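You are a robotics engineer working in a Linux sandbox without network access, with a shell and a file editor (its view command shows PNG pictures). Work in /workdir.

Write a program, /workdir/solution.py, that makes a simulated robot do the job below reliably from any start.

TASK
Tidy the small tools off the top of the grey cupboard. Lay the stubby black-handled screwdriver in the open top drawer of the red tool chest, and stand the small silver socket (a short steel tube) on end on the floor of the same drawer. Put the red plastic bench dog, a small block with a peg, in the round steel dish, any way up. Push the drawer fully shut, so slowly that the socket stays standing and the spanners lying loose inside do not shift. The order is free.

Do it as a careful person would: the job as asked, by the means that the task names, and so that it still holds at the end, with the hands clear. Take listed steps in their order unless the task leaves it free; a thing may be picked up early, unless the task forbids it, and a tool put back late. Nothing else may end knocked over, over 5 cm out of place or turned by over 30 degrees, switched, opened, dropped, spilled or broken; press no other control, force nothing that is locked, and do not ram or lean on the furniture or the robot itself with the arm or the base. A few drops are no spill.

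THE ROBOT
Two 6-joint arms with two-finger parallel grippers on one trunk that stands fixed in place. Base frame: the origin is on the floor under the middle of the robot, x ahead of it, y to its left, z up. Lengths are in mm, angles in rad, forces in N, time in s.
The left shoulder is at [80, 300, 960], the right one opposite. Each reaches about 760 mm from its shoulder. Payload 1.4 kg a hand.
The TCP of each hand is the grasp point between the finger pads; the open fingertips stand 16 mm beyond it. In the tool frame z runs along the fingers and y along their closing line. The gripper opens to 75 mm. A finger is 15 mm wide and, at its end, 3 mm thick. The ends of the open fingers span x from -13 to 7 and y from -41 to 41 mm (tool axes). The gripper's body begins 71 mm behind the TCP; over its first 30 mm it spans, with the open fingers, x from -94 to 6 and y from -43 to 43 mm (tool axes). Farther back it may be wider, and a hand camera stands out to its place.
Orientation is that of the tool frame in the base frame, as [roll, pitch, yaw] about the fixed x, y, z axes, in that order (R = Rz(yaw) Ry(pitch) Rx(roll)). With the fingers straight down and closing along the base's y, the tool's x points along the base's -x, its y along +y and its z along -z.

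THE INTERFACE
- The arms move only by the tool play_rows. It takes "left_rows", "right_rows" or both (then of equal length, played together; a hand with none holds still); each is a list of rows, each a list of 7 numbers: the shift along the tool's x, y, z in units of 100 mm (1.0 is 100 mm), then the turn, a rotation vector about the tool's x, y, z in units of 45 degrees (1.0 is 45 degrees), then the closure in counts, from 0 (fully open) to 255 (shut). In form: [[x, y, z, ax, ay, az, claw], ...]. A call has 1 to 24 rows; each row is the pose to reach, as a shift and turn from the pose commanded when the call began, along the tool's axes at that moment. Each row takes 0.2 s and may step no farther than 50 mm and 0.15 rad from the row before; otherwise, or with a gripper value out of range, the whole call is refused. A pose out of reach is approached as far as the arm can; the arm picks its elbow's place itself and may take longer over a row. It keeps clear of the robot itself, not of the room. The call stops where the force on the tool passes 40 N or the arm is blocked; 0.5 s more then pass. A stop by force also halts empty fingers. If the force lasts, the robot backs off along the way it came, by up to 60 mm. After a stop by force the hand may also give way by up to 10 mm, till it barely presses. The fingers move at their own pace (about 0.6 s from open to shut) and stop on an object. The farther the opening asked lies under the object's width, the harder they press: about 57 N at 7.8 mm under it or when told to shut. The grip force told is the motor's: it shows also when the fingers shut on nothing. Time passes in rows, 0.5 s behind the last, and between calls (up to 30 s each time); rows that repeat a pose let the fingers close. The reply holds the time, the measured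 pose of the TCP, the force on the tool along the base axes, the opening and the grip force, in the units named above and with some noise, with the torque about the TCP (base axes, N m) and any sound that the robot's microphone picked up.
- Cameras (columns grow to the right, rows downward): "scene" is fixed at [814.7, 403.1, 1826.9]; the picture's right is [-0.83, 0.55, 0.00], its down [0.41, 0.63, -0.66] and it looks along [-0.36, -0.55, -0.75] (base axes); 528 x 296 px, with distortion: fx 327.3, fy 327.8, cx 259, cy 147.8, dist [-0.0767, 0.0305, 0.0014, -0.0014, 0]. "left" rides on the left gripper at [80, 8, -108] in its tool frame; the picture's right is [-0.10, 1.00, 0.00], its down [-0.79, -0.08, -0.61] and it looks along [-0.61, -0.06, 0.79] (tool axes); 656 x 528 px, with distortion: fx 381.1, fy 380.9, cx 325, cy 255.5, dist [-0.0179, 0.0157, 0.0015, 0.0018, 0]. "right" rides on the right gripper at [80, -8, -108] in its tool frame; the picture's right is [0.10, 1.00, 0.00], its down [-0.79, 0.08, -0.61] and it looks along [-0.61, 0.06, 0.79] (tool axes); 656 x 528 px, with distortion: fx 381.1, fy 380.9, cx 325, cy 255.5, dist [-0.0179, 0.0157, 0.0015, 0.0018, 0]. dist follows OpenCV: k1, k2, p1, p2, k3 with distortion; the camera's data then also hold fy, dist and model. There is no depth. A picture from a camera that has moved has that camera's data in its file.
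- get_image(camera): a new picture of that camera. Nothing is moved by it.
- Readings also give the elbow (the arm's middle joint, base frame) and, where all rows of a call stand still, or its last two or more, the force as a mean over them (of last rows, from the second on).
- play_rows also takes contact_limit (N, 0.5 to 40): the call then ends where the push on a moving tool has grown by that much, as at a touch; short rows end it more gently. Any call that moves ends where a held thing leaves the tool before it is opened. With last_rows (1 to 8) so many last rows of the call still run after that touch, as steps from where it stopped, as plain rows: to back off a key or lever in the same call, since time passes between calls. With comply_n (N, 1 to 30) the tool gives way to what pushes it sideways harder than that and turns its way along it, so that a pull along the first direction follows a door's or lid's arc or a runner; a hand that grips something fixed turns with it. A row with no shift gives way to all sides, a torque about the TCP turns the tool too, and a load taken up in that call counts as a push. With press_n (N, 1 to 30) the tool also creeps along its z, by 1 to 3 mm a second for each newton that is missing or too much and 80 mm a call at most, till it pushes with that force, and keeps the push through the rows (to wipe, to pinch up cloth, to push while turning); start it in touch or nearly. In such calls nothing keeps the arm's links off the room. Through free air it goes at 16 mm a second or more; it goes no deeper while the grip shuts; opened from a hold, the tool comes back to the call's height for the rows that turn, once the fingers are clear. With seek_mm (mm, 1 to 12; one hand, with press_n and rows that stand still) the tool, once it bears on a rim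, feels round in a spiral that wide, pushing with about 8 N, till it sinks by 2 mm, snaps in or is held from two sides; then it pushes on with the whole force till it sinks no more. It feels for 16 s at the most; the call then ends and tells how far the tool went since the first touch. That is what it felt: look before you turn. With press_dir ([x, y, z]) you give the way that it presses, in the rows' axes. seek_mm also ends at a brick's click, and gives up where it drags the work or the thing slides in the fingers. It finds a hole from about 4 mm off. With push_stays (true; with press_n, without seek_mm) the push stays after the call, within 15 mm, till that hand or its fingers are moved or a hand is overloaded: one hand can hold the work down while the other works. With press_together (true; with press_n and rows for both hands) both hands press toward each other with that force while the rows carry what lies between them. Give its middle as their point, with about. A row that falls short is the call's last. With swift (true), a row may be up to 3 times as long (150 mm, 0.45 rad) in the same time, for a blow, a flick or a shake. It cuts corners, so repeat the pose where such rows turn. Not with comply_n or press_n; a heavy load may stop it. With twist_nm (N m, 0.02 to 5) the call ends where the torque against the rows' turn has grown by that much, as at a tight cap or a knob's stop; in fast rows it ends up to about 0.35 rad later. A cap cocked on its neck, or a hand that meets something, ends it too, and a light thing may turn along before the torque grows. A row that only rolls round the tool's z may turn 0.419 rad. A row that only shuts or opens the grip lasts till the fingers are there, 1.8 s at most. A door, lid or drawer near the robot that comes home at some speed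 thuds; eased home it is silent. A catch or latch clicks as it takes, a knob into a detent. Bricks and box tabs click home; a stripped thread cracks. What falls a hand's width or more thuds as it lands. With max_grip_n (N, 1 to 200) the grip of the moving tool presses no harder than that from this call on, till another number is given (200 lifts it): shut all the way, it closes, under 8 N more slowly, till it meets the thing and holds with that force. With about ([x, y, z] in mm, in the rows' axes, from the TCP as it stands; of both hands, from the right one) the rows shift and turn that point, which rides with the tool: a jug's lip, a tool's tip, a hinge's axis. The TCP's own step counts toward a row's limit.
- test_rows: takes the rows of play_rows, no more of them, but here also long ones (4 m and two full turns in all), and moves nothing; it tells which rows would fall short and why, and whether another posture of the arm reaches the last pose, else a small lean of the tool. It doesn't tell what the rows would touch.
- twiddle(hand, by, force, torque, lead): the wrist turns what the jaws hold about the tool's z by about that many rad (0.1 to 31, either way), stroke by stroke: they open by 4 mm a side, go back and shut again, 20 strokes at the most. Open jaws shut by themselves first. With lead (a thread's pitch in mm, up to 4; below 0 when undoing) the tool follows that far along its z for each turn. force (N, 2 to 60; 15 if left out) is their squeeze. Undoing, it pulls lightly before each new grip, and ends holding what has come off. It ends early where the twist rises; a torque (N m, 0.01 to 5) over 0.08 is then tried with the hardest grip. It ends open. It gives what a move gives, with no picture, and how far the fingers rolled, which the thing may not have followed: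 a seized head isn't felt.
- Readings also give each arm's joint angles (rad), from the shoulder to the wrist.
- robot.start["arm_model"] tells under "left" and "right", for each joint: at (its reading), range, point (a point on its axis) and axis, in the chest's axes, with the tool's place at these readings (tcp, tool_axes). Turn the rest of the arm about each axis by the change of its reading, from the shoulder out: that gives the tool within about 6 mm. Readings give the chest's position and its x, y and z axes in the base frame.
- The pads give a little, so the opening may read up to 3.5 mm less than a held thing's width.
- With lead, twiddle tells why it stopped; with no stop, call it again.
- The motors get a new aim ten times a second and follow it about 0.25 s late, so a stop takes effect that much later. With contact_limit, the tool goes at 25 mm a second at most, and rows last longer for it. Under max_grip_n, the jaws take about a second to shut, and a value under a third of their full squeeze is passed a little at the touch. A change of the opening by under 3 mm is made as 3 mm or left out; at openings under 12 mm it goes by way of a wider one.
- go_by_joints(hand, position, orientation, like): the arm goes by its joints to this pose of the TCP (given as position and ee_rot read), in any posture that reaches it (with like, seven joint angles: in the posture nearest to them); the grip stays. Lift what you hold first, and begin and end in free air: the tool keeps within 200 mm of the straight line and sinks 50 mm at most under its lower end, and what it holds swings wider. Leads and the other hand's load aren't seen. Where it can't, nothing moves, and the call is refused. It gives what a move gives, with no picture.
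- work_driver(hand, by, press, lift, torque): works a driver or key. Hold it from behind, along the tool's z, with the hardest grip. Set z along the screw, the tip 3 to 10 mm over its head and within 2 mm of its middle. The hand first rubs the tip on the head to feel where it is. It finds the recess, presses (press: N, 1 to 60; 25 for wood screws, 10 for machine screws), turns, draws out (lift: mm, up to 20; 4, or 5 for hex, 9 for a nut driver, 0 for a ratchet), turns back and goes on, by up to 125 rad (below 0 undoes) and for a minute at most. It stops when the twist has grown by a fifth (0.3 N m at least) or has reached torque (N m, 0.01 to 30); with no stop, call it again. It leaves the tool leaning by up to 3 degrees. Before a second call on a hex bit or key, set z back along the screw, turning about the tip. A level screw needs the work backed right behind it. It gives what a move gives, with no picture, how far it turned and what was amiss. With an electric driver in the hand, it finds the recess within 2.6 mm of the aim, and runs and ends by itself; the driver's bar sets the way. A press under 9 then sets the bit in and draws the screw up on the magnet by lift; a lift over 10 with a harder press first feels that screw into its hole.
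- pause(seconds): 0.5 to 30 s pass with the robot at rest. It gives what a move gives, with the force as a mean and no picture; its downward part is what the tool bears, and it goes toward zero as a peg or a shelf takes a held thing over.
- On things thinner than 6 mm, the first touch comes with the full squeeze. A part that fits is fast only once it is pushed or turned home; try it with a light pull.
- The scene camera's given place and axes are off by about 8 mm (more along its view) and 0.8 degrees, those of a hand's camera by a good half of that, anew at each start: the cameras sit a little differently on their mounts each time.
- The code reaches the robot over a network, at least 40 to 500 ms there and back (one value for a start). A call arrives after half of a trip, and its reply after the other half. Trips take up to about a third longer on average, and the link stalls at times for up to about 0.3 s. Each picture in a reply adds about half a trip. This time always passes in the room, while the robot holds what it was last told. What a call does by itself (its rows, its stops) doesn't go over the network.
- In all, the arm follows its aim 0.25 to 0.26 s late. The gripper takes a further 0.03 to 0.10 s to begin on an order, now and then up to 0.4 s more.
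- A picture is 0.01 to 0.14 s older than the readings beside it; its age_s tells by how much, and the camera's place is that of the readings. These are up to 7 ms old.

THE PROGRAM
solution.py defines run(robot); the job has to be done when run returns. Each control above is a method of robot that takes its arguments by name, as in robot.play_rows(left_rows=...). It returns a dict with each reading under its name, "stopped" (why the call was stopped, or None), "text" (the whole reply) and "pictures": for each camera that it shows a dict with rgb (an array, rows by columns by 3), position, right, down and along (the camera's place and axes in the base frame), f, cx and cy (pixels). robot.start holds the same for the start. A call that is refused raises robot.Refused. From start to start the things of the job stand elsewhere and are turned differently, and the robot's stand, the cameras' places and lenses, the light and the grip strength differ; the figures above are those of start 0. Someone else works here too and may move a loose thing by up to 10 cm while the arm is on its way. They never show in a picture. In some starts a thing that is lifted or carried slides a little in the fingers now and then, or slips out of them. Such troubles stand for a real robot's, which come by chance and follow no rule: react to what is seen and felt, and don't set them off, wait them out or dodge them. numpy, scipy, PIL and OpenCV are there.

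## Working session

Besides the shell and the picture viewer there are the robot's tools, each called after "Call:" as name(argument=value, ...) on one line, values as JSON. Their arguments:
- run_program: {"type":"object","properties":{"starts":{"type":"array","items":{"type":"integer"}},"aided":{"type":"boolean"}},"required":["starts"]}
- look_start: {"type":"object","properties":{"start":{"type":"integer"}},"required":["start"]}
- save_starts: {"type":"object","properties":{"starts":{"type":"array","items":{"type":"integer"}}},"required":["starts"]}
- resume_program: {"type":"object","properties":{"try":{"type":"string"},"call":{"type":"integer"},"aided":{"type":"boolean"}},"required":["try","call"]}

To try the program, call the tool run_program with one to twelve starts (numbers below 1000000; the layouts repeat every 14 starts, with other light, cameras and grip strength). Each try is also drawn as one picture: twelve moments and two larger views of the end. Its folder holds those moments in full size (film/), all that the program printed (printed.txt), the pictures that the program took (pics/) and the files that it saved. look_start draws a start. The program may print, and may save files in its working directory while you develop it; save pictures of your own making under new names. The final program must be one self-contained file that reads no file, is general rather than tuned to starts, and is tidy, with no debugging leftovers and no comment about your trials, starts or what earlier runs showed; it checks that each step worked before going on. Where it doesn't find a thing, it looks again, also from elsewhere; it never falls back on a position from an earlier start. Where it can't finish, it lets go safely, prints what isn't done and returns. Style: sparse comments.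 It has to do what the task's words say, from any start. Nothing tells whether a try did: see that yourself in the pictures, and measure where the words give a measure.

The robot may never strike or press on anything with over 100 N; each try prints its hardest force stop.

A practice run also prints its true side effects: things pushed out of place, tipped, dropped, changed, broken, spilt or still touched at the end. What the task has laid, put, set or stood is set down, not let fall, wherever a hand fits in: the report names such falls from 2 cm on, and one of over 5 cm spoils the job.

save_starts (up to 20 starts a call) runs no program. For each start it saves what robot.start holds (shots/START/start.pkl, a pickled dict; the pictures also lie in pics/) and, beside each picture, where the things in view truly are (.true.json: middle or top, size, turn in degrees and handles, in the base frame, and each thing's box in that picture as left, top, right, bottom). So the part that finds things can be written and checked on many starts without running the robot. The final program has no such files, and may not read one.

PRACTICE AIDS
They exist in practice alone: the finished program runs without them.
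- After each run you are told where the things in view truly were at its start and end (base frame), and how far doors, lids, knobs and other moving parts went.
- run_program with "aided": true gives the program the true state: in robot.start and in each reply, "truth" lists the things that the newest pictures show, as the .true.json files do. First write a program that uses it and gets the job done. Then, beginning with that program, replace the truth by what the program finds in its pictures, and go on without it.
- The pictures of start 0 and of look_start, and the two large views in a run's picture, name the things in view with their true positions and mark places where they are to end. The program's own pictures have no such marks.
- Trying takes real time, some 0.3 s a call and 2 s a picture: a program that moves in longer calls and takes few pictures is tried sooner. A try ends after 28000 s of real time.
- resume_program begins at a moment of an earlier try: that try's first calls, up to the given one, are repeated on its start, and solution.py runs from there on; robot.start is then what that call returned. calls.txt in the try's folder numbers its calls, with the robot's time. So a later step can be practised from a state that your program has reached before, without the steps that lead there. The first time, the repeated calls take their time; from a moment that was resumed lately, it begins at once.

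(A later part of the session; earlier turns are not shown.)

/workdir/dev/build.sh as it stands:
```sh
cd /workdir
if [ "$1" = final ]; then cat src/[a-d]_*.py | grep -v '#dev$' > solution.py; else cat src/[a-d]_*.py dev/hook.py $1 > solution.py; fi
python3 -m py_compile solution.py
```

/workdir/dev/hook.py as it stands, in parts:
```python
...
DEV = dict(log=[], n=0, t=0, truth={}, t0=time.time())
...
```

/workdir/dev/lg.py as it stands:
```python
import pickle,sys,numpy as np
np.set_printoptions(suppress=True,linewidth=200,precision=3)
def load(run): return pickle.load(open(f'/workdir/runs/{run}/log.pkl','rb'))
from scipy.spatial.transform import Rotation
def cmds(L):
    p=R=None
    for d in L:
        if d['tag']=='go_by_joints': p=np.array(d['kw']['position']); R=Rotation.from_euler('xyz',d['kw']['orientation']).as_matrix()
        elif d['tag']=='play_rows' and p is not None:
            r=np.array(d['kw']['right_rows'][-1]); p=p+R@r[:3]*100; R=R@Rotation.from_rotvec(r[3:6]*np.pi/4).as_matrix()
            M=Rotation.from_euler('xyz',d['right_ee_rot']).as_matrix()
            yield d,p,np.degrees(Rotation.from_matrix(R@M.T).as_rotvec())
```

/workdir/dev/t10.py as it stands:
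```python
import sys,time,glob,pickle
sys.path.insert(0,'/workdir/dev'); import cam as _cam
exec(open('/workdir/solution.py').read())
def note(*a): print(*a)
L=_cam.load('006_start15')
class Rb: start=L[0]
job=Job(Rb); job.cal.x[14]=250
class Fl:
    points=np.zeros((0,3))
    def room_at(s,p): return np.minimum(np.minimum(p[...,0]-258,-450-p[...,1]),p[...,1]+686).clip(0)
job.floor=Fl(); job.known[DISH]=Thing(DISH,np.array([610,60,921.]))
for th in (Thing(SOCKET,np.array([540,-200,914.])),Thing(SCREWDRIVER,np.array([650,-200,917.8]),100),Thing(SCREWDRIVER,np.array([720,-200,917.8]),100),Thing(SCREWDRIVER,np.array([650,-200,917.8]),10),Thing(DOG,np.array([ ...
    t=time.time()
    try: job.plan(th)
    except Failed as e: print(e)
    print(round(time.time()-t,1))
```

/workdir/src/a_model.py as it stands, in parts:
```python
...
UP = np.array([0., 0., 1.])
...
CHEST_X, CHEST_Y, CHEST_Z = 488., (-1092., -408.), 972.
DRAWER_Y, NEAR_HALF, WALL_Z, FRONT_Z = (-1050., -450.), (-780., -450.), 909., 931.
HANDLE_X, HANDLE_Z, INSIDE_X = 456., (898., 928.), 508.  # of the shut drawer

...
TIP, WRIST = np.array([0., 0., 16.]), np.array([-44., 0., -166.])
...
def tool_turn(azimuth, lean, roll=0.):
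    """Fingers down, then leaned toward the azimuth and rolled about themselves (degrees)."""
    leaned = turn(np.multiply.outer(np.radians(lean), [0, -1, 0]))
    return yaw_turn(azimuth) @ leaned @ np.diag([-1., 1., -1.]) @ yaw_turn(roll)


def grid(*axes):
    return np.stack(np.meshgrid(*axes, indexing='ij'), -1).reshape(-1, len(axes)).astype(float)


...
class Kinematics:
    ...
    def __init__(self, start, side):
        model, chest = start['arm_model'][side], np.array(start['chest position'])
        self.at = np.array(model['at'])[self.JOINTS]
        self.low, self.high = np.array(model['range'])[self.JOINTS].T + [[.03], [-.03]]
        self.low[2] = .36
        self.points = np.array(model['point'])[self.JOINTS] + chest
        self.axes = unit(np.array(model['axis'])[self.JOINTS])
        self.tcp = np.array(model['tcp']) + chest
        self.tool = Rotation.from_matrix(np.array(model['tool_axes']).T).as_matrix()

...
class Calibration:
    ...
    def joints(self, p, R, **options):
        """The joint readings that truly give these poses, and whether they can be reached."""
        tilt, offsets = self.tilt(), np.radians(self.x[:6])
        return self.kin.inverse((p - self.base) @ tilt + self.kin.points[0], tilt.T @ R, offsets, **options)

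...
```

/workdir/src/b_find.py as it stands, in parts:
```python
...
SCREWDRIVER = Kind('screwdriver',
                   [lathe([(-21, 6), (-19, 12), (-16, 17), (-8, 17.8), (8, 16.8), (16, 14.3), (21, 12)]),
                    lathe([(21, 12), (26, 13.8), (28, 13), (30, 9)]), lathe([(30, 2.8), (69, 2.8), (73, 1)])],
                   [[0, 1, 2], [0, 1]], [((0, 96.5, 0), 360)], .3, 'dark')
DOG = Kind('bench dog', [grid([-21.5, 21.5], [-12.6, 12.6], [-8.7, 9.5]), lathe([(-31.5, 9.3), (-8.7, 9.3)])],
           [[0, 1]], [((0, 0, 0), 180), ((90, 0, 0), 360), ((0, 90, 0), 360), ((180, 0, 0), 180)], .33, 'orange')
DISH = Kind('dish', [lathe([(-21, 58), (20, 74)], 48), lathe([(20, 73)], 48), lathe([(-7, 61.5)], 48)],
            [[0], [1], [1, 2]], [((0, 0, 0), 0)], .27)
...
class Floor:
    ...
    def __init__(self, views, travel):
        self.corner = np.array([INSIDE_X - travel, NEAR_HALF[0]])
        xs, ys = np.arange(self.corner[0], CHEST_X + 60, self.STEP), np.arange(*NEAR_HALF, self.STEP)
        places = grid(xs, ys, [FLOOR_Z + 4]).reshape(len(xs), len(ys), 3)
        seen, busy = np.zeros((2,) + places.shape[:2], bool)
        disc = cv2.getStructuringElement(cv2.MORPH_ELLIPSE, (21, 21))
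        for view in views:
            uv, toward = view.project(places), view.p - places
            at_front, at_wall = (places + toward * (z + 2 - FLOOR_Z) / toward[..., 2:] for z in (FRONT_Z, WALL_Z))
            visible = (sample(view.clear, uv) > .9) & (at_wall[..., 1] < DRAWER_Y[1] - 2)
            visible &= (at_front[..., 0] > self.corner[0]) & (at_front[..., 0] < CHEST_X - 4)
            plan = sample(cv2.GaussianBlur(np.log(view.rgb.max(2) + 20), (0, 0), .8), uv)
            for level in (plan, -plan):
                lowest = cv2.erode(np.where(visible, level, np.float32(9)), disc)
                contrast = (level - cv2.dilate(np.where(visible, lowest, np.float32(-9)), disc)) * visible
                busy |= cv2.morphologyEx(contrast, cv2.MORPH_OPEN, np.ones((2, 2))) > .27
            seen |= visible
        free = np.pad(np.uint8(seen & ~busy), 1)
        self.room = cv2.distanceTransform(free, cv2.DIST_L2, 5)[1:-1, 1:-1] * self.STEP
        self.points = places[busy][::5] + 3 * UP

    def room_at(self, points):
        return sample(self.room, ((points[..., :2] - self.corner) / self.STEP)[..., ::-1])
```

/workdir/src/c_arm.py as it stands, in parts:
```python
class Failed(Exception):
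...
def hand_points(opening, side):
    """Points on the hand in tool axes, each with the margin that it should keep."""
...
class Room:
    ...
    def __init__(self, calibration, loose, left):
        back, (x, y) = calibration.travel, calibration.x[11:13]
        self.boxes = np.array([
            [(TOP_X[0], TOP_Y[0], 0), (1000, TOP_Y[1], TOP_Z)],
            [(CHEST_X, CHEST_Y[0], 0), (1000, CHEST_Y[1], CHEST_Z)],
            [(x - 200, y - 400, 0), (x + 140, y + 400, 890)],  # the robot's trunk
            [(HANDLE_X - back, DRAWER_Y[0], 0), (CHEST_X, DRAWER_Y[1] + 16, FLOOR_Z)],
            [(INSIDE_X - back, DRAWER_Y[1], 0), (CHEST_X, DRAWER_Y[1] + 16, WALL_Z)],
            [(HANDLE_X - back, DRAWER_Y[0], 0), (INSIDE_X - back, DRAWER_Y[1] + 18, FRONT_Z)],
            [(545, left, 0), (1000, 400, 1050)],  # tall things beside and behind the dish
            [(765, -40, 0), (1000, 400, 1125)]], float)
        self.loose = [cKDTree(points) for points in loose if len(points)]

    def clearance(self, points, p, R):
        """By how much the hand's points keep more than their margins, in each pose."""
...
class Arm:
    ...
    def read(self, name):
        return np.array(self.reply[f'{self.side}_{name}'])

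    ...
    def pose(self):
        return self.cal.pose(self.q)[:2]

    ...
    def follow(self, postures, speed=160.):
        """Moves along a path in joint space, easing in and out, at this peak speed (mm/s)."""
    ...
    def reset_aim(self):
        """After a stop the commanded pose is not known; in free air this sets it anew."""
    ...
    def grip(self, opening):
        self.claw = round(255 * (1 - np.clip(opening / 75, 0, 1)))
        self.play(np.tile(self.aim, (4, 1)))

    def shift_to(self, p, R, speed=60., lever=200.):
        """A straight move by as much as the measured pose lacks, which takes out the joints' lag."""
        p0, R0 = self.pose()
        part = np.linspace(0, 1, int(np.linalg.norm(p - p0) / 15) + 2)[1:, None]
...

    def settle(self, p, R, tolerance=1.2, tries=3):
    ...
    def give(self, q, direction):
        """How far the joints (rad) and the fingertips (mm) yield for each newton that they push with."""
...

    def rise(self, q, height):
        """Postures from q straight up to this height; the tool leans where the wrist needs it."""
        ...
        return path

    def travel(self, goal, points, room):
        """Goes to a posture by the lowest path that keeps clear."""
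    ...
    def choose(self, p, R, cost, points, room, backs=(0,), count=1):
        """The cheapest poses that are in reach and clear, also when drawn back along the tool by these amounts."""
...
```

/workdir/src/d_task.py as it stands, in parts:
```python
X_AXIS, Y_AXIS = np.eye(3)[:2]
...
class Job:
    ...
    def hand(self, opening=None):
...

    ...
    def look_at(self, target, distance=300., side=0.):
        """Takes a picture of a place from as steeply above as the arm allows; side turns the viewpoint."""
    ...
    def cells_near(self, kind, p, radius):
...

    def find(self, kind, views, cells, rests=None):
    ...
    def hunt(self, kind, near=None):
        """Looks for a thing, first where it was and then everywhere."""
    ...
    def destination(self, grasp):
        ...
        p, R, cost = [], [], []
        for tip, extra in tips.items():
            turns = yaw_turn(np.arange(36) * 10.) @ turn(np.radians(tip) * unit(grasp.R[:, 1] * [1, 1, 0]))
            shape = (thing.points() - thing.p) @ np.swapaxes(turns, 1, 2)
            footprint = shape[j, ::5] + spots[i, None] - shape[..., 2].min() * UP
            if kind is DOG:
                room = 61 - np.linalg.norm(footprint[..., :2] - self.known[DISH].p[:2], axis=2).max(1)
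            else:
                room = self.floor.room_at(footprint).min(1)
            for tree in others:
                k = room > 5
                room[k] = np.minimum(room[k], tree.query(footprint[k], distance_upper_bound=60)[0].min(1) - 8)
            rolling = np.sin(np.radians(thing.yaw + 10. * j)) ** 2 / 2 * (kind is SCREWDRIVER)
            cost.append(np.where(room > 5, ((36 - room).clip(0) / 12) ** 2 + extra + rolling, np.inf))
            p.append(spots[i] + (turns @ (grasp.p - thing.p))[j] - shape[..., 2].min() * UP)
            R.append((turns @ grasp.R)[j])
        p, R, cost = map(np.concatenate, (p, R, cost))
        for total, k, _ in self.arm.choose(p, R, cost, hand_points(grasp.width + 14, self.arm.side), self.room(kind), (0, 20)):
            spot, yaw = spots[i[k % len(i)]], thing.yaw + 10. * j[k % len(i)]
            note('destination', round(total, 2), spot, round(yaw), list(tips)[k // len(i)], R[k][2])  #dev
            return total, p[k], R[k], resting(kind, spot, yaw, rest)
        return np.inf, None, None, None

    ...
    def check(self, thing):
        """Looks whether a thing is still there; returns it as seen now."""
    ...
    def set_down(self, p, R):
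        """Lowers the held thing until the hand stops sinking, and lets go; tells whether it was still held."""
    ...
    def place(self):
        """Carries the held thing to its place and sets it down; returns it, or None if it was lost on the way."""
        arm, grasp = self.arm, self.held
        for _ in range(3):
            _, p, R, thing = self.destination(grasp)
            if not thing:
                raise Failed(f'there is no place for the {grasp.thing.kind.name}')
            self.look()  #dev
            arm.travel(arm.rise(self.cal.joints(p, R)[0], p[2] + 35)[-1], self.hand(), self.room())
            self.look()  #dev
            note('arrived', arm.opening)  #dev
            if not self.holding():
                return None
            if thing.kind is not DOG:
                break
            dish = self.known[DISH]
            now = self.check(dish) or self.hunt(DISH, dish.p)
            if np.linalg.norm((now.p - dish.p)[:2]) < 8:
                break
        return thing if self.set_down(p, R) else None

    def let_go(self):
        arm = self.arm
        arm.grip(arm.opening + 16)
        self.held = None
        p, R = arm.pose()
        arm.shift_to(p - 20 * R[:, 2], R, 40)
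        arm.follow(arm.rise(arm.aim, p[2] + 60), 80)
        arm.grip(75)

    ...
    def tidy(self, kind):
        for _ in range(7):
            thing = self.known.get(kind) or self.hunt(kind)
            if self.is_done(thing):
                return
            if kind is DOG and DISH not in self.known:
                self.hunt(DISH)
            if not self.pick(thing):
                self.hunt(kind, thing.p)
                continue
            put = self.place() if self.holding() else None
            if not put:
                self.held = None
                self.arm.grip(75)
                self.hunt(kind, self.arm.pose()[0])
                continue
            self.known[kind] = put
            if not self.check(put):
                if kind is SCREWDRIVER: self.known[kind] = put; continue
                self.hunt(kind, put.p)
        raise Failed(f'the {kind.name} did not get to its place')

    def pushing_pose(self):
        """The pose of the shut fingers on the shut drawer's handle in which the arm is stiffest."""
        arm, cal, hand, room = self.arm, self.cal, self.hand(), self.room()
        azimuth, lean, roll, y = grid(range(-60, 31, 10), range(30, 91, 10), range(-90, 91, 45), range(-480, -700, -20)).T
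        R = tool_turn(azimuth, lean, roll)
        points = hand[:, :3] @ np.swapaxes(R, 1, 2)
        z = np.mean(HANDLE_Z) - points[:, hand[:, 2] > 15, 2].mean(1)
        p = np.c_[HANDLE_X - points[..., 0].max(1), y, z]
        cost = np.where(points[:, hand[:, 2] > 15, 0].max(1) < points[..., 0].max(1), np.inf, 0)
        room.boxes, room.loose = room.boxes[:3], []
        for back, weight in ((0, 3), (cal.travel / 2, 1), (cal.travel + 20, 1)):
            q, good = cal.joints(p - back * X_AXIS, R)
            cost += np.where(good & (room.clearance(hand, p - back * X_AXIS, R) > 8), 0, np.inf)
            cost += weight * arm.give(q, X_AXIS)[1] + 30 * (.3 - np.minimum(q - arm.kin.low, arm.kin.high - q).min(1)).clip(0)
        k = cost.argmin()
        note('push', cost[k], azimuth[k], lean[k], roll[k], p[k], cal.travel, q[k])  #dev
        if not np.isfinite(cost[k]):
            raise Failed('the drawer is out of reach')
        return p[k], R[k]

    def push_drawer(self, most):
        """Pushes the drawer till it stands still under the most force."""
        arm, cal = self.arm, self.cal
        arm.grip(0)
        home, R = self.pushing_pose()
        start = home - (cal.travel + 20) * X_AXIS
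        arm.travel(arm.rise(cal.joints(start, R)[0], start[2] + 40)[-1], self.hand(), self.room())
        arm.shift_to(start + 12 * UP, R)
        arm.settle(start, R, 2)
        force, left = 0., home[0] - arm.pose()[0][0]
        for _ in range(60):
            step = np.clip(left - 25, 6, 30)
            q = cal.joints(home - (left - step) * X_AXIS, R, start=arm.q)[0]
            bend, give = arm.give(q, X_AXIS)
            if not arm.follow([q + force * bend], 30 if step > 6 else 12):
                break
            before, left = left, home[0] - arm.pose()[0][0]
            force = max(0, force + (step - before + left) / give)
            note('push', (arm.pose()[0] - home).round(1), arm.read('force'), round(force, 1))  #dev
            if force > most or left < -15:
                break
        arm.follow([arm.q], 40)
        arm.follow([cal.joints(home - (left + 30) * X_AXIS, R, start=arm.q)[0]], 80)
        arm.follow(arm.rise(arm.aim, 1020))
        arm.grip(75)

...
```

View /tmp/m.png

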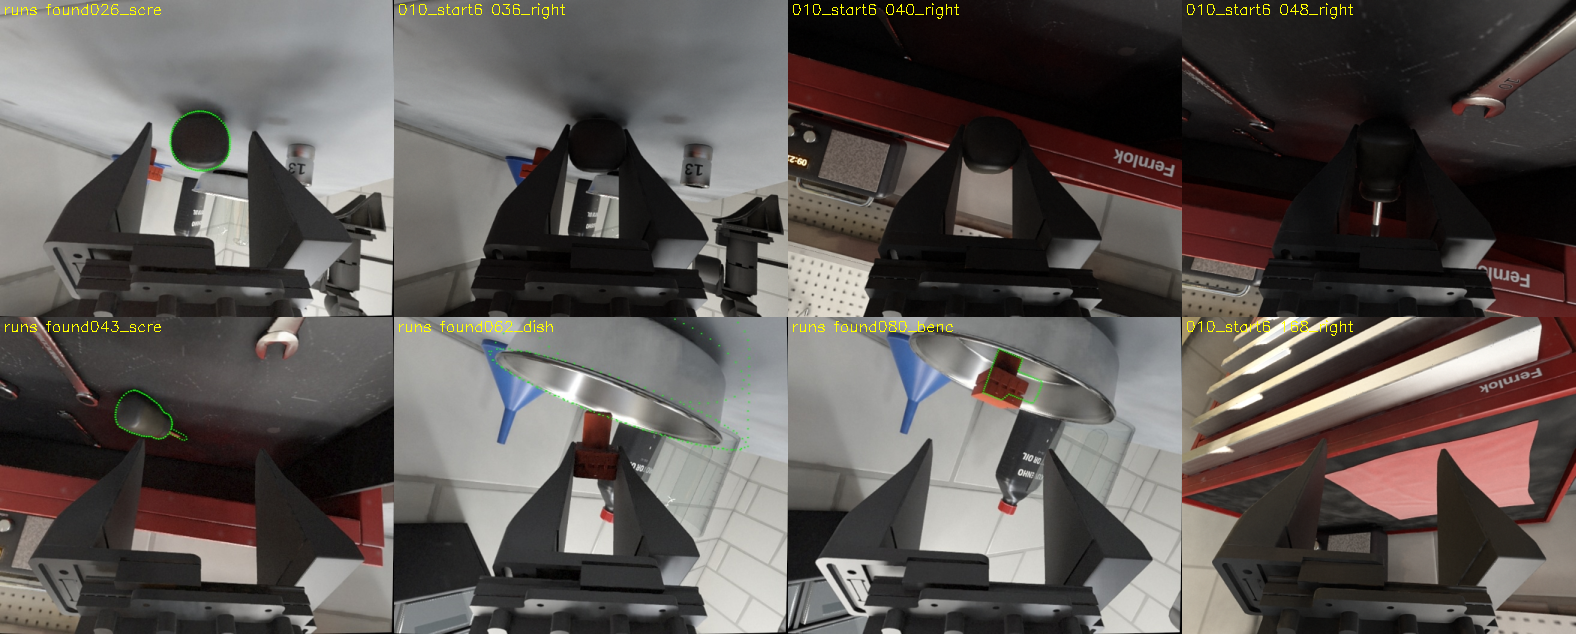

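```bash
cd /workdir; cat > solution.py <<'E'
import numpy as np
from scipy.spatial.transform import Rotation
def run(robot):
    R=Rotation.from_euler('xyz',robot.start['right_ee_rot']).as_matrix()
    rows=[[*(np.array([x,-8,0])@R/100),0,0,0,255] for x in (45,90,135,180,225,270,295,295,295)]
    r=robot.play_rows(right_rows=rows); print(r.get('heard'),r['right_position'],r['right_force'])
    robot.play_rows(right_rows=[[*(np.array([x,0,0])@R/100),0,0,0,255] for x in (-30,-60,-90)])
E
```

```text
(no output)
```

Call:
resume_program(try="010_start6", call=113)

```text
start 6: the program ran to its end; ended at 228 s after 2 calls; force stops 0; side effects: none; picture: runs/011_start6/film.png
truly, at the start (base frame, mm): thirteen millimetre socket middle [582.0, -147.0, 914.0], turned 15.0 degrees; top tool chest drawer inside top [459.0, -700.0, 852.0], turned -90.0 degrees; stubby screwdriver middle [646.0, -163.0, 916.0], turned 83.0 degrees; bench dog middle [756.0, -67.0, 920.0], turned -156.0 degrees; steel parts dish middle [659.0, 75.0, 921.0], turned 93.0 degrees; top tool chest drawer middle [369.0, -700.0, 872.0], slid to 250.0 (shut 0.0, open 375.0); ten millimetre spanner middle [329.0, -499.0, 855.0], turned -5.0 degrees; measuring jug middle [688.0, 290.0, 972.0], turned -120.0 degrees; twelve millimetre spanner middle [409.0, -650.0, 856.0], turned -179.0 degrees; left cupboard door middle [507.0, 245.0, 470.0], turned to 0.0 degrees (shut 0.0, open 105.0); fourteen millimetre spanner middle [409.0, -735.0, 856.0], turned -180.0 degrees; motor oil bottle middle [828.0, 350.0, 1011.0], turned -90.0 degrees
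truly, at the end (base frame, mm): thirteen millimetre socket middle [374.0, -586.0, 866.0], turned -45.0 degrees; top tool chest drawer inside top [459.0, -700.0, 852.0], turned -90.0 degrees; stubby screwdriver middle [502.0, -581.0, 862.0], turned 37.0 degrees; bench dog middle [660.0, 65.0, 935.0], turned -156.0 degrees; steel parts dish middle [659.0, 75.0, 921.0], turned 93.0 degrees; top tool chest drawer middle [369.0, -700.0, 872.0], slid to 250.0 (shut 0.0, open 375.0); ten millimetre spanner middle [329.0, -499.0, 855.0], turned -5.0 degrees; twelve millimetre spanner middle [409.0, -650.0, 856.0], turned -179.0 degrees; fourteen millimetre spanner middle [409.0, -735.0, 856.0], turned -180.0 degrees; shop towel middle [677.0, -551.0, 961.0], its own corners [[814.0, -396.0, 961.0], [533.0, -413.0, 961.0], [545.0, -697.0, 962.0], [826.0, -680.0, 961.0]], 100% lying open; measuring jug middle [688.0, 290.0, 972.0], turned -120.0 degrees; eight millimetre spanner middle [589.0, -700.0, 855.0], turned 180.0 degrees; seventeen millimetre spanner middle [409.0, -820.0, 857.0], turned 178.0 degrees; left cupboard door middle [507.0, 245.0, 470.0], turned to 0.0 degrees (shut 0.0, open 105.0); nineteen millimetre spanner middle [409.0, -905.0, 857.0], turned -177.0 degrees; motor oil bottle middle [828.0, 350.0, 1011.0], turned -90.0 degrees
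truly, parts that move: top tool chest drawer slides from 0 (shut) to 375 (open) mm: 250 at the start, 250 to 250 on the way, 250 at the end; left cupboard door turns from 0 (shut) to 105 (open) degrees: 0 at the start, 0 to 0 on the way, 0 at the end; bottom right parts cabinet drawer slides from 0 (shut) to 125 (open) mm: 0 at the start, 0 to 0 on the way, 0 at the end; bottom third parts cabinet drawer slides from 0 (shut) to 125 (open) mm: 0 at the start, 0 to 0 on the way, 0 at the end; bottom second parts cabinet drawer slides from 0 (shut) to 125 (open) mm: 0 at the start, 0 to 0 on the way, 0 at the end; third right parts cabinet drawer slides from 0 (shut) to 125 (open) mm: 0 at the start, 0 to 0 on the way, 0 at the end; third third parts cabinet drawer slides from 0 (shut) to 125 (open) mm: 0 at the start, 0 to 0 on the way, 0 at the end; third tool chest drawer slides from 0 (shut) to 375 (open) mm: 0 at the start, 0 to 0 on the way, 0 at the end
None [470.1, -477.3, 958.3] [-3.6, 3.2, 0.3]
```

Call:
resume_program(try="010_start6", call=114)

```text
start 6: the program ran to its end; ended at 231 s after 2 calls; force stops 1, the hardest at 85 N; side effects: none; picture: runs/012_start6/film.png
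truly, at the start (base frame, mm): thirteen millimetre socket middle [582.0, -147.0, 914.0], turned 15.0 degrees; top tool chest drawer inside top [459.0, -700.0, 852.0], turned -90.0 degrees; stubby screwdriver middle [646.0, -163.0, 916.0], turned 83.0 degrees; bench dog middle [756.0, -67.0, 920.0], turned -156.0 degrees; steel parts dish middle [659.0, 75.0, 921.0], turned 93.0 degrees; top tool chest drawer middle [369.0, -700.0, 872.0], slid to 250.0 (shut 0.0, open 375.0); ten millimetre spanner middle [329.0, -499.0, 855.0], turned -5.0 degrees; measuring jug middle [688.0, 290.0, 972.0], turned -120.0 degrees; twelve millimetre spanner middle [409.0, -650.0, 856.0], turned -179.0 degrees; left cupboard door middle [507.0, 245.0, 470.0], turned to 0.0 degrees (shut 0.0, open 105.0); fourteen millimetre spanner middle [409.0, -735.0, 856.0], turned -180.0 degrees; motor oil bottle middle [828.0, 350.0, 1011.0], turned -90.0 degrees
truly, at the end (base frame, mm): bench dog middle [660.0, 65.0, 935.0], turned -156.0 degrees; steel parts dish middle [659.0, 75.0, 921.0], turned 93.0 degrees; top tool chest drawer middle [619.0, -700.0, 872.0], slid to -0.0 (shut 0.0, open 375.0); measuring jug middle [688.0, 290.0, 972.0], turned -120.0 degrees; shop towel middle [677.0, -551.0, 961.0], its own corners [[814.0, -396.0, 961.0], [533.0, -413.0, 961.0], [545.0, -697.0, 962.0], [826.0, -680.0, 961.0]], 100% lying open; second tool chest drawer middle [619.0, -700.0, 779.0], slid to 0.0 (shut 0.0, open 375.0); third tool chest drawer middle [619.0, -700.0, 685.0], slid to 0.0 (shut 0.0, open 375.0); left cupboard door middle [507.0, 245.0, 470.0], turned to 0.0 degrees (shut 0.0, open 105.0); motor oil bottle middle [828.0, 350.0, 1011.0], turned -90.0 degrees
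truly, parts that move: top tool chest drawer slides from 0 (shut) to 375 (open) mm: 250 at the start, -0 to 250 on the way, -0 at the end; left cupboard door turns from 0 (shut) to 105 (open) degrees: 0 at the start, 0 to 0 on the way, 0 at the end; fourth tool chest drawer slides from 0 (shut) to 375 (open) mm: 0 at the start, 0 to 0 on the way, 0 at the end; second tool chest drawer slides from 0 (shut) to 375 (open) mm: 0 at the start, 0 to 0 on the way, 0 at the end; third tool chest drawer slides from 0 (shut) to 375 (open) mm: 0 at the start, 0 to 0 on the way, 0 at the end
click [443.8, -464.7, 900.6] [0.8, -1.7, -0.6]
```

```bash
cd /workdir; python3 - <<'E'
import sys; sys.path.insert(0,'dev')
from lg import *
L=load('010_start6')
open('dev/reopen.py','w').write('MODEL = '+repr(L[0]['arm_model'])+'''
def note(*a): pass
def run(robot):
    robot.start['arm_model'] = MODEL
    arm = Arm(robot, 'right'); cal = arm.cal
    T = robot.get_image(camera='scene')['truth']
    h = np.array([t for t in T if t['name'] == 'top tool chest drawer'][0]['handles'][0][:3], float)
    arm.follow(arm.rise(arm.aim, 1030)); arm.reset_aim()
    R = tool_turn(-10, 80, 90); p = np.array([h[0] + 2, -590, 915.])
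    q = cal.joints(p - [70, 0, 0], R)[0]
    arm.follow(arm.rise(q, 1030)[::-1]); arm.settle(p - [70, 0, 0], R); arm.shift_to(p, R); arm.settle(p, R, 3, 1); arm.grip(0)
    print('reopen grip', arm.opening, end=' ')
    force, x = 0, arm.pose()[0][0]; x0 = x
    for _ in range(40):
        step = 5 if x0 - x < 25 else 30
        q = cal.joints(np.r_[x - step, p[1:]], R, start=arm.q)[0]; bend, give = arm.give(q, -np.eye(3)[0])
        if not arm.follow([q + force * bend], 10 if step == 5 else 35): break
        b, x = x, arm.pose()[0][0]; force = max(0, force + (step - b + x) / give)
        if x0 - x > 200 or force > 35: break
    arm.follow([arm.q]); arm.grip(75); arm.shift_to(arm.pose()[0] - [28, 0, 0], R); arm.follow(arm.rise(arm.aim, 1060))
    arm.follow([cal.joints(np.array([300, -520, 1060.]), tool_turn(-40, 13))[0]])
    for t in robot.get_image(camera='right')['truth']:
        if t['name'].startswith(('thirteen', 'stubby', 'ten ')): print(t['name'][:8], t['centre'], t.get('yaw'), t.get('tilt'), end='; ')
''')
E
cat > dev/mkreopen.sh <<'E'
cd /workdir; cat src/[a-c]_*.py dev/reopen.py > solution.py
E
sh dev/mkreopen.sh
```

```text
(no output)
```

Call:
resume_program(try="010_start6", call=142, aided=true)

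```text
start 6: the program ran to its end; ended at 351 s after 31 calls; force stops 1, the hardest at 40 N; side effects: none; picture: runs/013_start6/film.png
truly, at the start (base frame, mm): thirteen millimetre socket middle [582.0, -147.0, 914.0], turned 15.0 degrees; top tool chest drawer inside top [459.0, -700.0, 852.0], turned -90.0 degrees; stubby screwdriver middle [646.0, -163.0, 916.0], turned 83.0 degrees; bench dog middle [756.0, -67.0, 920.0], turned -156.0 degrees; steel parts dish middle [659.0, 75.0, 921.0], turned 93.0 degrees; top tool chest drawer middle [369.0, -700.0, 872.0], slid to 250.0 (shut 0.0, open 375.0); ten millimetre spanner middle [329.0, -499.0, 855.0], turned -5.0 degrees; measuring jug middle [688.0, 290.0, 972.0], turned -120.0 degrees; twelve millimetre spanner middle [409.0, -650.0, 856.0], turned -179.0 degrees; left cupboard door middle [507.0, 245.0, 470.0], turned to 0.0 degrees (shut 0.0, open 105.0); fourteen millimetre spanner middle [409.0, -735.0, 856.0], turned -180.0 degrees; motor oil bottle middle [828.0, 350.0, 1011.0], turned -90.0 degrees
truly, at the end (base frame, mm): thirteen millimetre socket middle [412.0, -586.0, 866.0], turned -45.0 degrees; top tool chest drawer inside top [495.0, -700.0, 852.0], turned -90.0 degrees; stubby screwdriver middle [538.0, -581.0, 862.0], turned 37.0 degrees; bench dog middle [660.0, 65.0, 935.0], turned -156.0 degrees; steel parts dish middle [659.0, 75.0, 921.0], turned 93.0 degrees; top tool chest drawer middle [405.0, -700.0, 872.0], slid to 214.5 (shut 0.0, open 375.0); ten millimetre spanner middle [368.0, -499.0, 855.0], turned -5.0 degrees; twelve millimetre spanner middle [447.0, -650.0, 856.0], turned -179.0 degrees; measuring jug middle [688.0, 290.0, 972.0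], turned -120.0 degrees; fourteen millimetre spanner middle [447.0, -735.0, 856.0], turned 180.0 degrees; seventeen millimetre spanner middle [447.0, -820.0, 857.0], turned 178.0 degrees; shop towel middle [677.0, -551.0, 961.0], its own corners [[814.0, -396.0, 961.0], [533.0, -413.0, 961.0], [545.0, -697.0, 962.0], [826.0, -680.0, 961.0]], 100% lying open; eight millimetre spanner middle [627.0, -700.0, 855.0], turned 180.0 degrees; left cupboard door middle [507.0, 245.0, 470.0], turned to 0.0 degrees (shut 0.0, open 105.0); motor oil bottle middle [828.0, 350.0, 1011.0], turned -90.0 degrees
truly, parts that move: top tool chest drawer slides from 0 (shut) to 375 (open) mm: 250 at the start, 0 to 250 on the way, 214.5 at the end; left cupboard door turns from 0 (shut) to 105 (open) degrees: 0 at the start, 0 to 0 on the way, 0 at the end; fourth tool chest drawer slides from 0 (shut) to 375 (open) mm: 0 at the start, 0 to 0 on the way, 0 at the end; second tool chest drawer slides from 0 (shut) to 375 (open) mm: 0 at the start, 0 to 0 on the way, 0 at the end; third tool chest drawer slides from 0 (shut) to 375 (open) mm: 0 at the start, 0 to 0 on the way, 0 at the end
reopen grip 25.7 thirteen [412.0, -586.0, 866.0] -45.0 0; stubby s [538.0, -581.0, 862.0] 37.0 154; ten mill [368.0, -499.0, 855.0] -5.0 1;
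```

```bash
cd /workdir; python3 - <<'E'
s=open('dev/reopen.py').read()
i=s.index("    force, x = 0"); 
t=s[:i]+'''    import pickle
    def slide():
        T = robot.get_image(camera='scene')['truth']; d = [t for t in T if t['name'] == 'top tool chest drawer'][0]
        return d
    x0 = arm.pose()[0][0]; p = arm.pose()[0]; q0 = arm.q; out = []
    bend, give = arm.give(q0, np.eye(3)[0]); print('give', give, slide())
    base = arm.aim
    def go(f):
        arm.follow([base + f * bend], 8)
        out.append((f, round(arm.pose()[0][0] - x0, 1), arm.read('force')[0], arm.reply.get('heard')))
    f = 0
    while arm.pose()[0][0] > x0 - 28 and f > -45: f -= 1.5; go(f)
    while f < 14: f += 1.5; go(f)
    open('notes.txt', 'w').write(' '.join(f'{a:.0f}:{b}:{c}{d or ""}' for a, b, c, d in out))
'''
open('dev/exp1.py','w').write(t)
E
cat src/[a-c]_*.py dev/exp1.py > solution.py
```

```text
(no output)
```

Call:
resume_program(try="010_start6", call=142, aided=true)

```text
start 6: the program ran to its end; ended at 405 s after 72 calls; force stops 0; side effects: chest drawer6 is still touched; picture: runs/014_start6/film.png
truly, at the start (base frame, mm): thirteen millimetre socket middle [582.0, -147.0, 914.0], turned 15.0 degrees; top tool chest drawer inside top [459.0, -700.0, 852.0], turned -90.0 degrees; stubby screwdriver middle [646.0, -163.0, 916.0], turned 83.0 degrees; bench dog middle [756.0, -67.0, 920.0], turned -156.0 degrees; steel parts dish middle [659.0, 75.0, 921.0], turned 93.0 degrees; top tool chest drawer middle [369.0, -700.0, 872.0], slid to 250.0 (shut 0.0, open 375.0); ten millimetre spanner middle [329.0, -499.0, 855.0], turned -5.0 degrees; measuring jug middle [688.0, 290.0, 972.0], turned -120.0 degrees; twelve millimetre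 spanner middle [409.0, -650.0, 856.0], turned -179.0 degrees; left cupboard door middle [507.0, 245.0, 470.0], turned to 0.0 degrees (shut 0.0, open 105.0); fourteen millimetre spanner middle [409.0, -735.0, 856.0], turned -180.0 degrees; motor oil bottle middle [828.0, 350.0, 1011.0], turned -90.0 degrees
truly, at the end (base frame, mm): bench dog middle [660.0, 65.0, 935.0], turned -156.0 degrees; steel parts dish middle [659.0, 75.0, 921.0], turned 93.0 degrees; top tool chest drawer middle [619.0, -700.0, 872.0], slid to -0.0 (shut 0.0, open 375.0); shop towel middle [677.0, -551.0, 961.0], its own corners [[814.0, -396.0, 961.0], [533.0, -413.0, 961.0], [545.0, -697.0, 962.0], [826.0, -680.0, 961.0]], 100% lying open; second tool chest drawer middle [619.0, -700.0, 779.0], slid to 0.0 (shut 0.0, open 375.0); third tool chest drawer middle [619.0, -700.0, 685.0], slid to 0.0 (shut 0.0, open 375.0); measuring jug middle [688.0, 290.0, 972.0], turned -120.0 degrees; fourth tool chest drawer middle [619.0, -700.0, 592.0], slid to 0.0 (shut 0.0, open 375.0); left cupboard door middle [507.0, 245.0, 470.0], turned to 0.0 degrees (shut 0.0, open 105.0); motor oil bottle middle [828.0, 350.0, 1011.0], turned -90.0 degrees
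truly, parts that move: top tool chest drawer slides from 0 (shut) to 375 (open) mm: 250 at the start, -0 to 250 on the way, -0 at the end; left cupboard door turns from 0 (shut) to 105 (open) degrees: 0 at the start, 0 to 0 on the way, 0 at the end; second tool chest drawer slides from 0 (shut) to 375 (open) mm: 0 at the start, 0 to 0 on the way, 0 at the end; third tool chest drawer slides from 0 (shut) to 375 (open) mm: 0 at the start, 0 to 0 on the way, 0 at the end; fourth tool chest drawer slides from 0 (shut) to 375 (open) mm: 0 at the start, 0 to 0 on the way, 0 at the end
reopen grip 25.9 give 1.507075094588108 {'name': 'top tool chest drawer', 'centre': [619.0, -700.0, 872.0], 'handles': [[456.0, -700.0, 912.0]], 'moves': 'slides', 'axis': [-1.0, 0.0, 0.0], 'now': -0.0, 'shut_open': [0.0, 375.0]}
```

```bash
cd /workdir; cat runs/014_start6/notes.txt
```

```text
-2:-0.9:-1.8 -3:-2.0:0.2 -4:-2.0:-0.4 -6:-2.0:2.5 -8:-2.0:4.0 -9:-2.6:4.7 -10:-2.9:5.3 -12:-3.5:6.1 -14:-3.5:7.9 -15:-3.7:10.6 -16:-4.1:11.2 -18:-4.7:11.6 -20:-4.7:13.3 -21:-5.3:13.9 -22:-5.9:15.0 -24:-6.2:16.8 -26:-6.5:17.5 -27:-7.1:18.5 -28:-8.6:18.7 -30:-10.5:17.0 -32:-13.0:15.3 -33:-19.4:12.1 -34:-26.4:8.2 -36:-27.6:7.9 -38:-30.4:8.7 -36:-30.4:7.9 -34:-30.4:5.2 -33:-30.4:5.3 -32:-30.1:3.3 -30:-30.1:1.4 -28:-30.1:0.6 -27:-29.5:-0.4 -26:-29.5:-2.4 -24:-29.2:-4.3 -22:-28.6:-4.6 -21:-28.1:-5.1 -20:-27.8:-6.4 -18:-27.2:-7.2 -16:-26.3:-7.2 -15:-24.5:-7.6 -14:-21.9:-7.4 -12:-21.3:-7.2 -10:-20.3:-7.7 -9:-12.6:-4.0 -8:-4.0:3.3 -6:-4.0:0.6 -4:-3.7:0.1 -3:-2.3:-1.2click -2:-2.0:-1.4 0:-1.6:-0.4 2:-0.9:-4.5 3:-0.9:-4.6 4:-0.3:-5.8 6:0.4:-7.1 8:0.5:-8.4 9:0.4:-8.0 10:0.7:-11.0 12:1.0:-12.8 14:1.0:-15.4 15:1.0:-15.6
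```

```bash
cd /workdir; cat > dev/ed.py <<'E'
class Ed:
    def __init__(s,f): s.f='/workdir/src/'+f; s.s=open(s.f).read()
    def __enter__(s): return s
    def __exit__(s,e,*a):
        if not e: open(s.f,'w').write(s.s)
    def rep(s,a,b):
        assert s.s.count(a)==1,(s.s.count(a),a); s.s=s.s.replace(a,b)
    def between(s,a,b,new):
        i=s.s.index(a); j=s.s.index(b,i) if b else len(s.s); s.s=s.s[:i]+new+s.s[j:]
E
python3 - <<'E'
import sys; sys.path.insert(0,'dev')
from ed import Ed
with Ed('a_model.py') as e:
    e.rep("456., (898., 928.), 508.","456., 913., 508.")
with Ed('b_find.py') as e:
    e.rep("CHEST_X + 60, self.STEP","CHEST_X + 12, self.STEP")
with Ed('c_arm.py') as e:
    e.rep("""  # the robot's trunk
""","""  # the robot's trunk and shoulder
            [(*calibration.base[:2] - 70, 0), (*calibration.base[:2] + 70, 1010)],
""")
with Ed('d_task.py') as e:
    e.rep("""        for total, k, _ in self.arm.choose(p, R, cost, hand_points(grasp.width + 14, self.arm.side), self.room(kind), (0, 20)):""",
"""        for total, k, _ in self.arm.choose(p, R, cost, hand_points(grasp.width + 14, self.arm.side), self.room(kind), (0, 20)):""")
    e.rep("""                room = self.floor.room_at(footprint).min(1)
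""","""                room = np.minimum(self.floor.room_at(footprint), CHEST_X - footprint[..., 0]).min(1)
""")
    e.rep("""        for _ in range(3):
            _, p, R, thing""","""        sure = grasp.thing.kind is not DOG
        for _ in range(4):
            _, p, R, thing""")
    e.between("            if thing.kind is not DOG:\n                break","    def let_go",'''            dish = self.known.get(DISH)
            if sure or (self.check(dish) and np.linalg.norm((self.known[DISH].p - dish.p)[:2]) < 8):
                return thing if self.set_down(p, R) else None
            sure = np.linalg.norm((self.hunt(DISH, dish.p).p - dish.p)[:2]) < 15
        raise Failed('the dish does not stay in its place')

''')
    e.between("            self.known[kind] = put\n","    def pushing_pose",'''            self.known[kind] = put
            views = [self.look_at(put.p, 220)]
            if not self.find(kind, views, self.cells_near(kind, put.p, 30)):
                if kind is SCREWDRIVER: self.known[kind] = put; continue
                self.hunt(kind, put.p)
        raise Failed(f'the {kind.name} did not get to its place')

''')
    e.between("    def pushing_pose","def run(",'''    def pushing_pose(self, leans, backs):
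        """The stiffest pose with the fingertips at the shut drawer's handle that is also in reach so far back."""
        arm, room = self.arm, self.room()
        azimuth, lean, y = grid(range(-40, 21, 10), leans, range(-490, -720, -20)).T
        R = tool_turn(azimuth, lean, 90)
        p = [HANDLE_X, 0, HANDLE_Z] + np.outer(y, Y_AXIS) - R @ TIP
        room.boxes, room.loose, cost = room.boxes[:4], [], 0
        for back in backs:
            q, good = self.cal.joints(p - back * X_AXIS, R)
            cost += np.where(good & (room.clearance(self.hand(), p - back * X_AXIS, R) > 8), arm.give(q, X_AXIS)[1], np.inf)
            cost += 30 * (.3 - np.minimum(q - arm.kin.low, arm.kin.high - q).min(1)).clip(0)
        k = cost.argmin()
        note('pose', round(cost[k], 1), azimuth[k], lean[k], p[k], self.cal.travel, q[k])  #dev
        if not np.isfinite(cost[k]):
            raise Failed('the drawer is out of reach')
        return p[k], R[k]

    def face_handle(self, home, R):
        start = home - (self.cal.travel + 18) * X_AXIS
        self.arm.travel(self.arm.rise(self.cal.joints(start, R)[0], start[2] + 25)[-1], self.hand(), self.room())
        self.arm.shift_to(start, R)
        self.arm.settle(start, R, 2.5)

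    def push(self, home, R, until):
        """Pushes in slow steps, allowing for the arm's give, till so much is left or the drawer stands still."""
        arm, cal = self.arm, self.cal
        force, most, left, clicked = 0., 32., home[0] - arm.pose()[0][0], False
        for _ in range(70):
            step = np.clip(left - max(until - 3, 28), 3, 30)
            q = cal.joints(home - (left - step) * X_AXIS, R, start=arm.q)[0]
            bend, give = arm.give(q, X_AXIS)
            if not arm.follow([q + force * bend], 6 + step):
                break
            before, left = left, home[0] - arm.pose()[0][0]
            force += (step - before + left) / give
            if not clicked and 'click' in str(arm.reply.get('heard')):
                clicked, most = True, 12.
            note('push', (arm.pose()[0] - home).round(1), arm.read('force'), round(force, 1))  #dev
            if left < until or force > most or arm.read('force')[0] < -32:
                break
        arm.follow([arm.q], 30)
        cal.x[14] = cal.prior[14] = 0. if clicked and left < 15 else max(left, 0.)

    def leave_handle(self, R):
        arm = self.arm
        arm.follow([self.cal.joints(arm.pose()[0] - 40 * X_AXIS, R, start=arm.q)[0]], 60)
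        arm.grip(75)

    def shut_drawer(self):
        """Pushes with the fingertips, but holds the handle for the last part, where the catch would snatch the drawer."""
        arm, cal = self.arm, self.cal
        for _ in range(3):
            if cal.travel > 90:
                arm.grip(0)
                home, R = self.pushing_pose(range(50, 81, 10), (60, cal.travel + 20))
                self.face_handle(home, R)
                self.push(home, R, 65)
                self.leave_handle(R)
            if cal.travel <= 90:
                home, R = self.pushing_pose((80, 85), (-16, -16, cal.travel + 30))
                self.face_handle(home, R)
                home = home + 16 * R[:, 2] + 2 * UP
                arm.shift_to(home - cal.travel * X_AXIS, R, 40)
                arm.settle(home - cal.travel * X_AXIS, R, 2.5)
                arm.grip(0)
                note('handle', arm.opening)  #dev
                self.push(home, R, -20)
                arm.grip(60)
                self.leave_handle(R)
            if cal.travel < 3:
                arm.follow(arm.rise(arm.aim, 1020))
                return
        raise Failed('the drawer is not fully shut')


''')
s=open('dev/reopen.py').read()
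s=s.replace("step = 5 if x0 - x < 25 else 30","step = 2.5 if x0 - x < 25 else 30").replace("range(40)","range(60)").replace("10 if step == 5","8 if step < 5")
open('dev/reopen.py','w').write(s)
open('dev/thenreopen.py','w').write(s.replace("def note(*a): pass\ndef run(robot):","def reopen(robot):").replace("robot.start['arm_model'] = MODEL\n    arm = Arm(robot, 'right'); cal = arm.cal","arm = Arm(robot, 'right'); cal = arm.cal; arm.reply = robot.pause(seconds=.5); arm.aim = arm.q")+'''
_run2 = run
def run(robot):
    _run2(robot)
    a = {t['name']: t for t in DEV['truth'].values()}
    reopen(robot)
''')
E
sh dev/build.sh dev/thenreopen.py; cat > /tmp/a.py <<'E'
exec(open('/workdir/dev/t10.py').read().split('for th in')[0])
for d in ((0,0),(50,-50),(-50,50),(50,50),(-50,-50)):
    job.cal.x[11:13]=d; job.arm.reply=dict(job.arm.reply,right_opening=0); job.pushing_pose(range(50, 81, 10), (60, 270)); job.arm.reply=dict(job.arm.reply,right_opening=75); job.pushing_pose((80, 85), (-16, -16, 95))
E
python3 /tmp/a.py
```

```text
pose 2.4 0.0 70.0 [ 440.96 -490.    918.47] 250.0 [-1.76  0.27  2.3   1.05  0.4  -0.52]
pose 3.3 0.0 80.0 [ 440.24 -490.    915.78] 250.0 [-1.09  0.35  2.69 -1.1   0.51  1.25]
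pose 2.4 -10.0 70.0 [ 441.19 -567.39  918.47] 250.0 [-1.98  0.34  2.22  1.15  0.42 -0.6 ]
pose 3.8 0.0 80.0 [ 440.24 -550.    915.78] 250.0 [-1.29  0.27  2.7  -0.84  0.33  1.04]
pose 2.6 -10.0 70.0 [ 441.19 -487.39  918.47] 250.0 [-1.57  0.1   2.51  0.09  0.39  0.47]
pose 4.0 0.0 80.0 [ 440.24 -490.    915.78] 250.0 [-1.03  0.5   2.41 -1.    0.57  1.29]
pose 2.6 -10.0 70.0 [ 441.19 -487.39  918.47] 250.0 [-1.95  0.38  2.15  1.12  0.4  -0.54]
pose 4.3 -10.0 85.0 [ 440.3  -567.23  914.39] 250.0 [-1.38  0.59  2.39 -1.17  0.38  1.35]
pose 2.4 -10.0 70.0 [ 441.19 -567.39  918.47] 250.0 [-1.57  0.03  2.59  0.08  0.39  0.47]
pose 3.6 0.0 80.0 [ 440.24 -530.    915.78] 250.0 [-0.92  0.41  2.62 -1.18  0.67  1.35]
```

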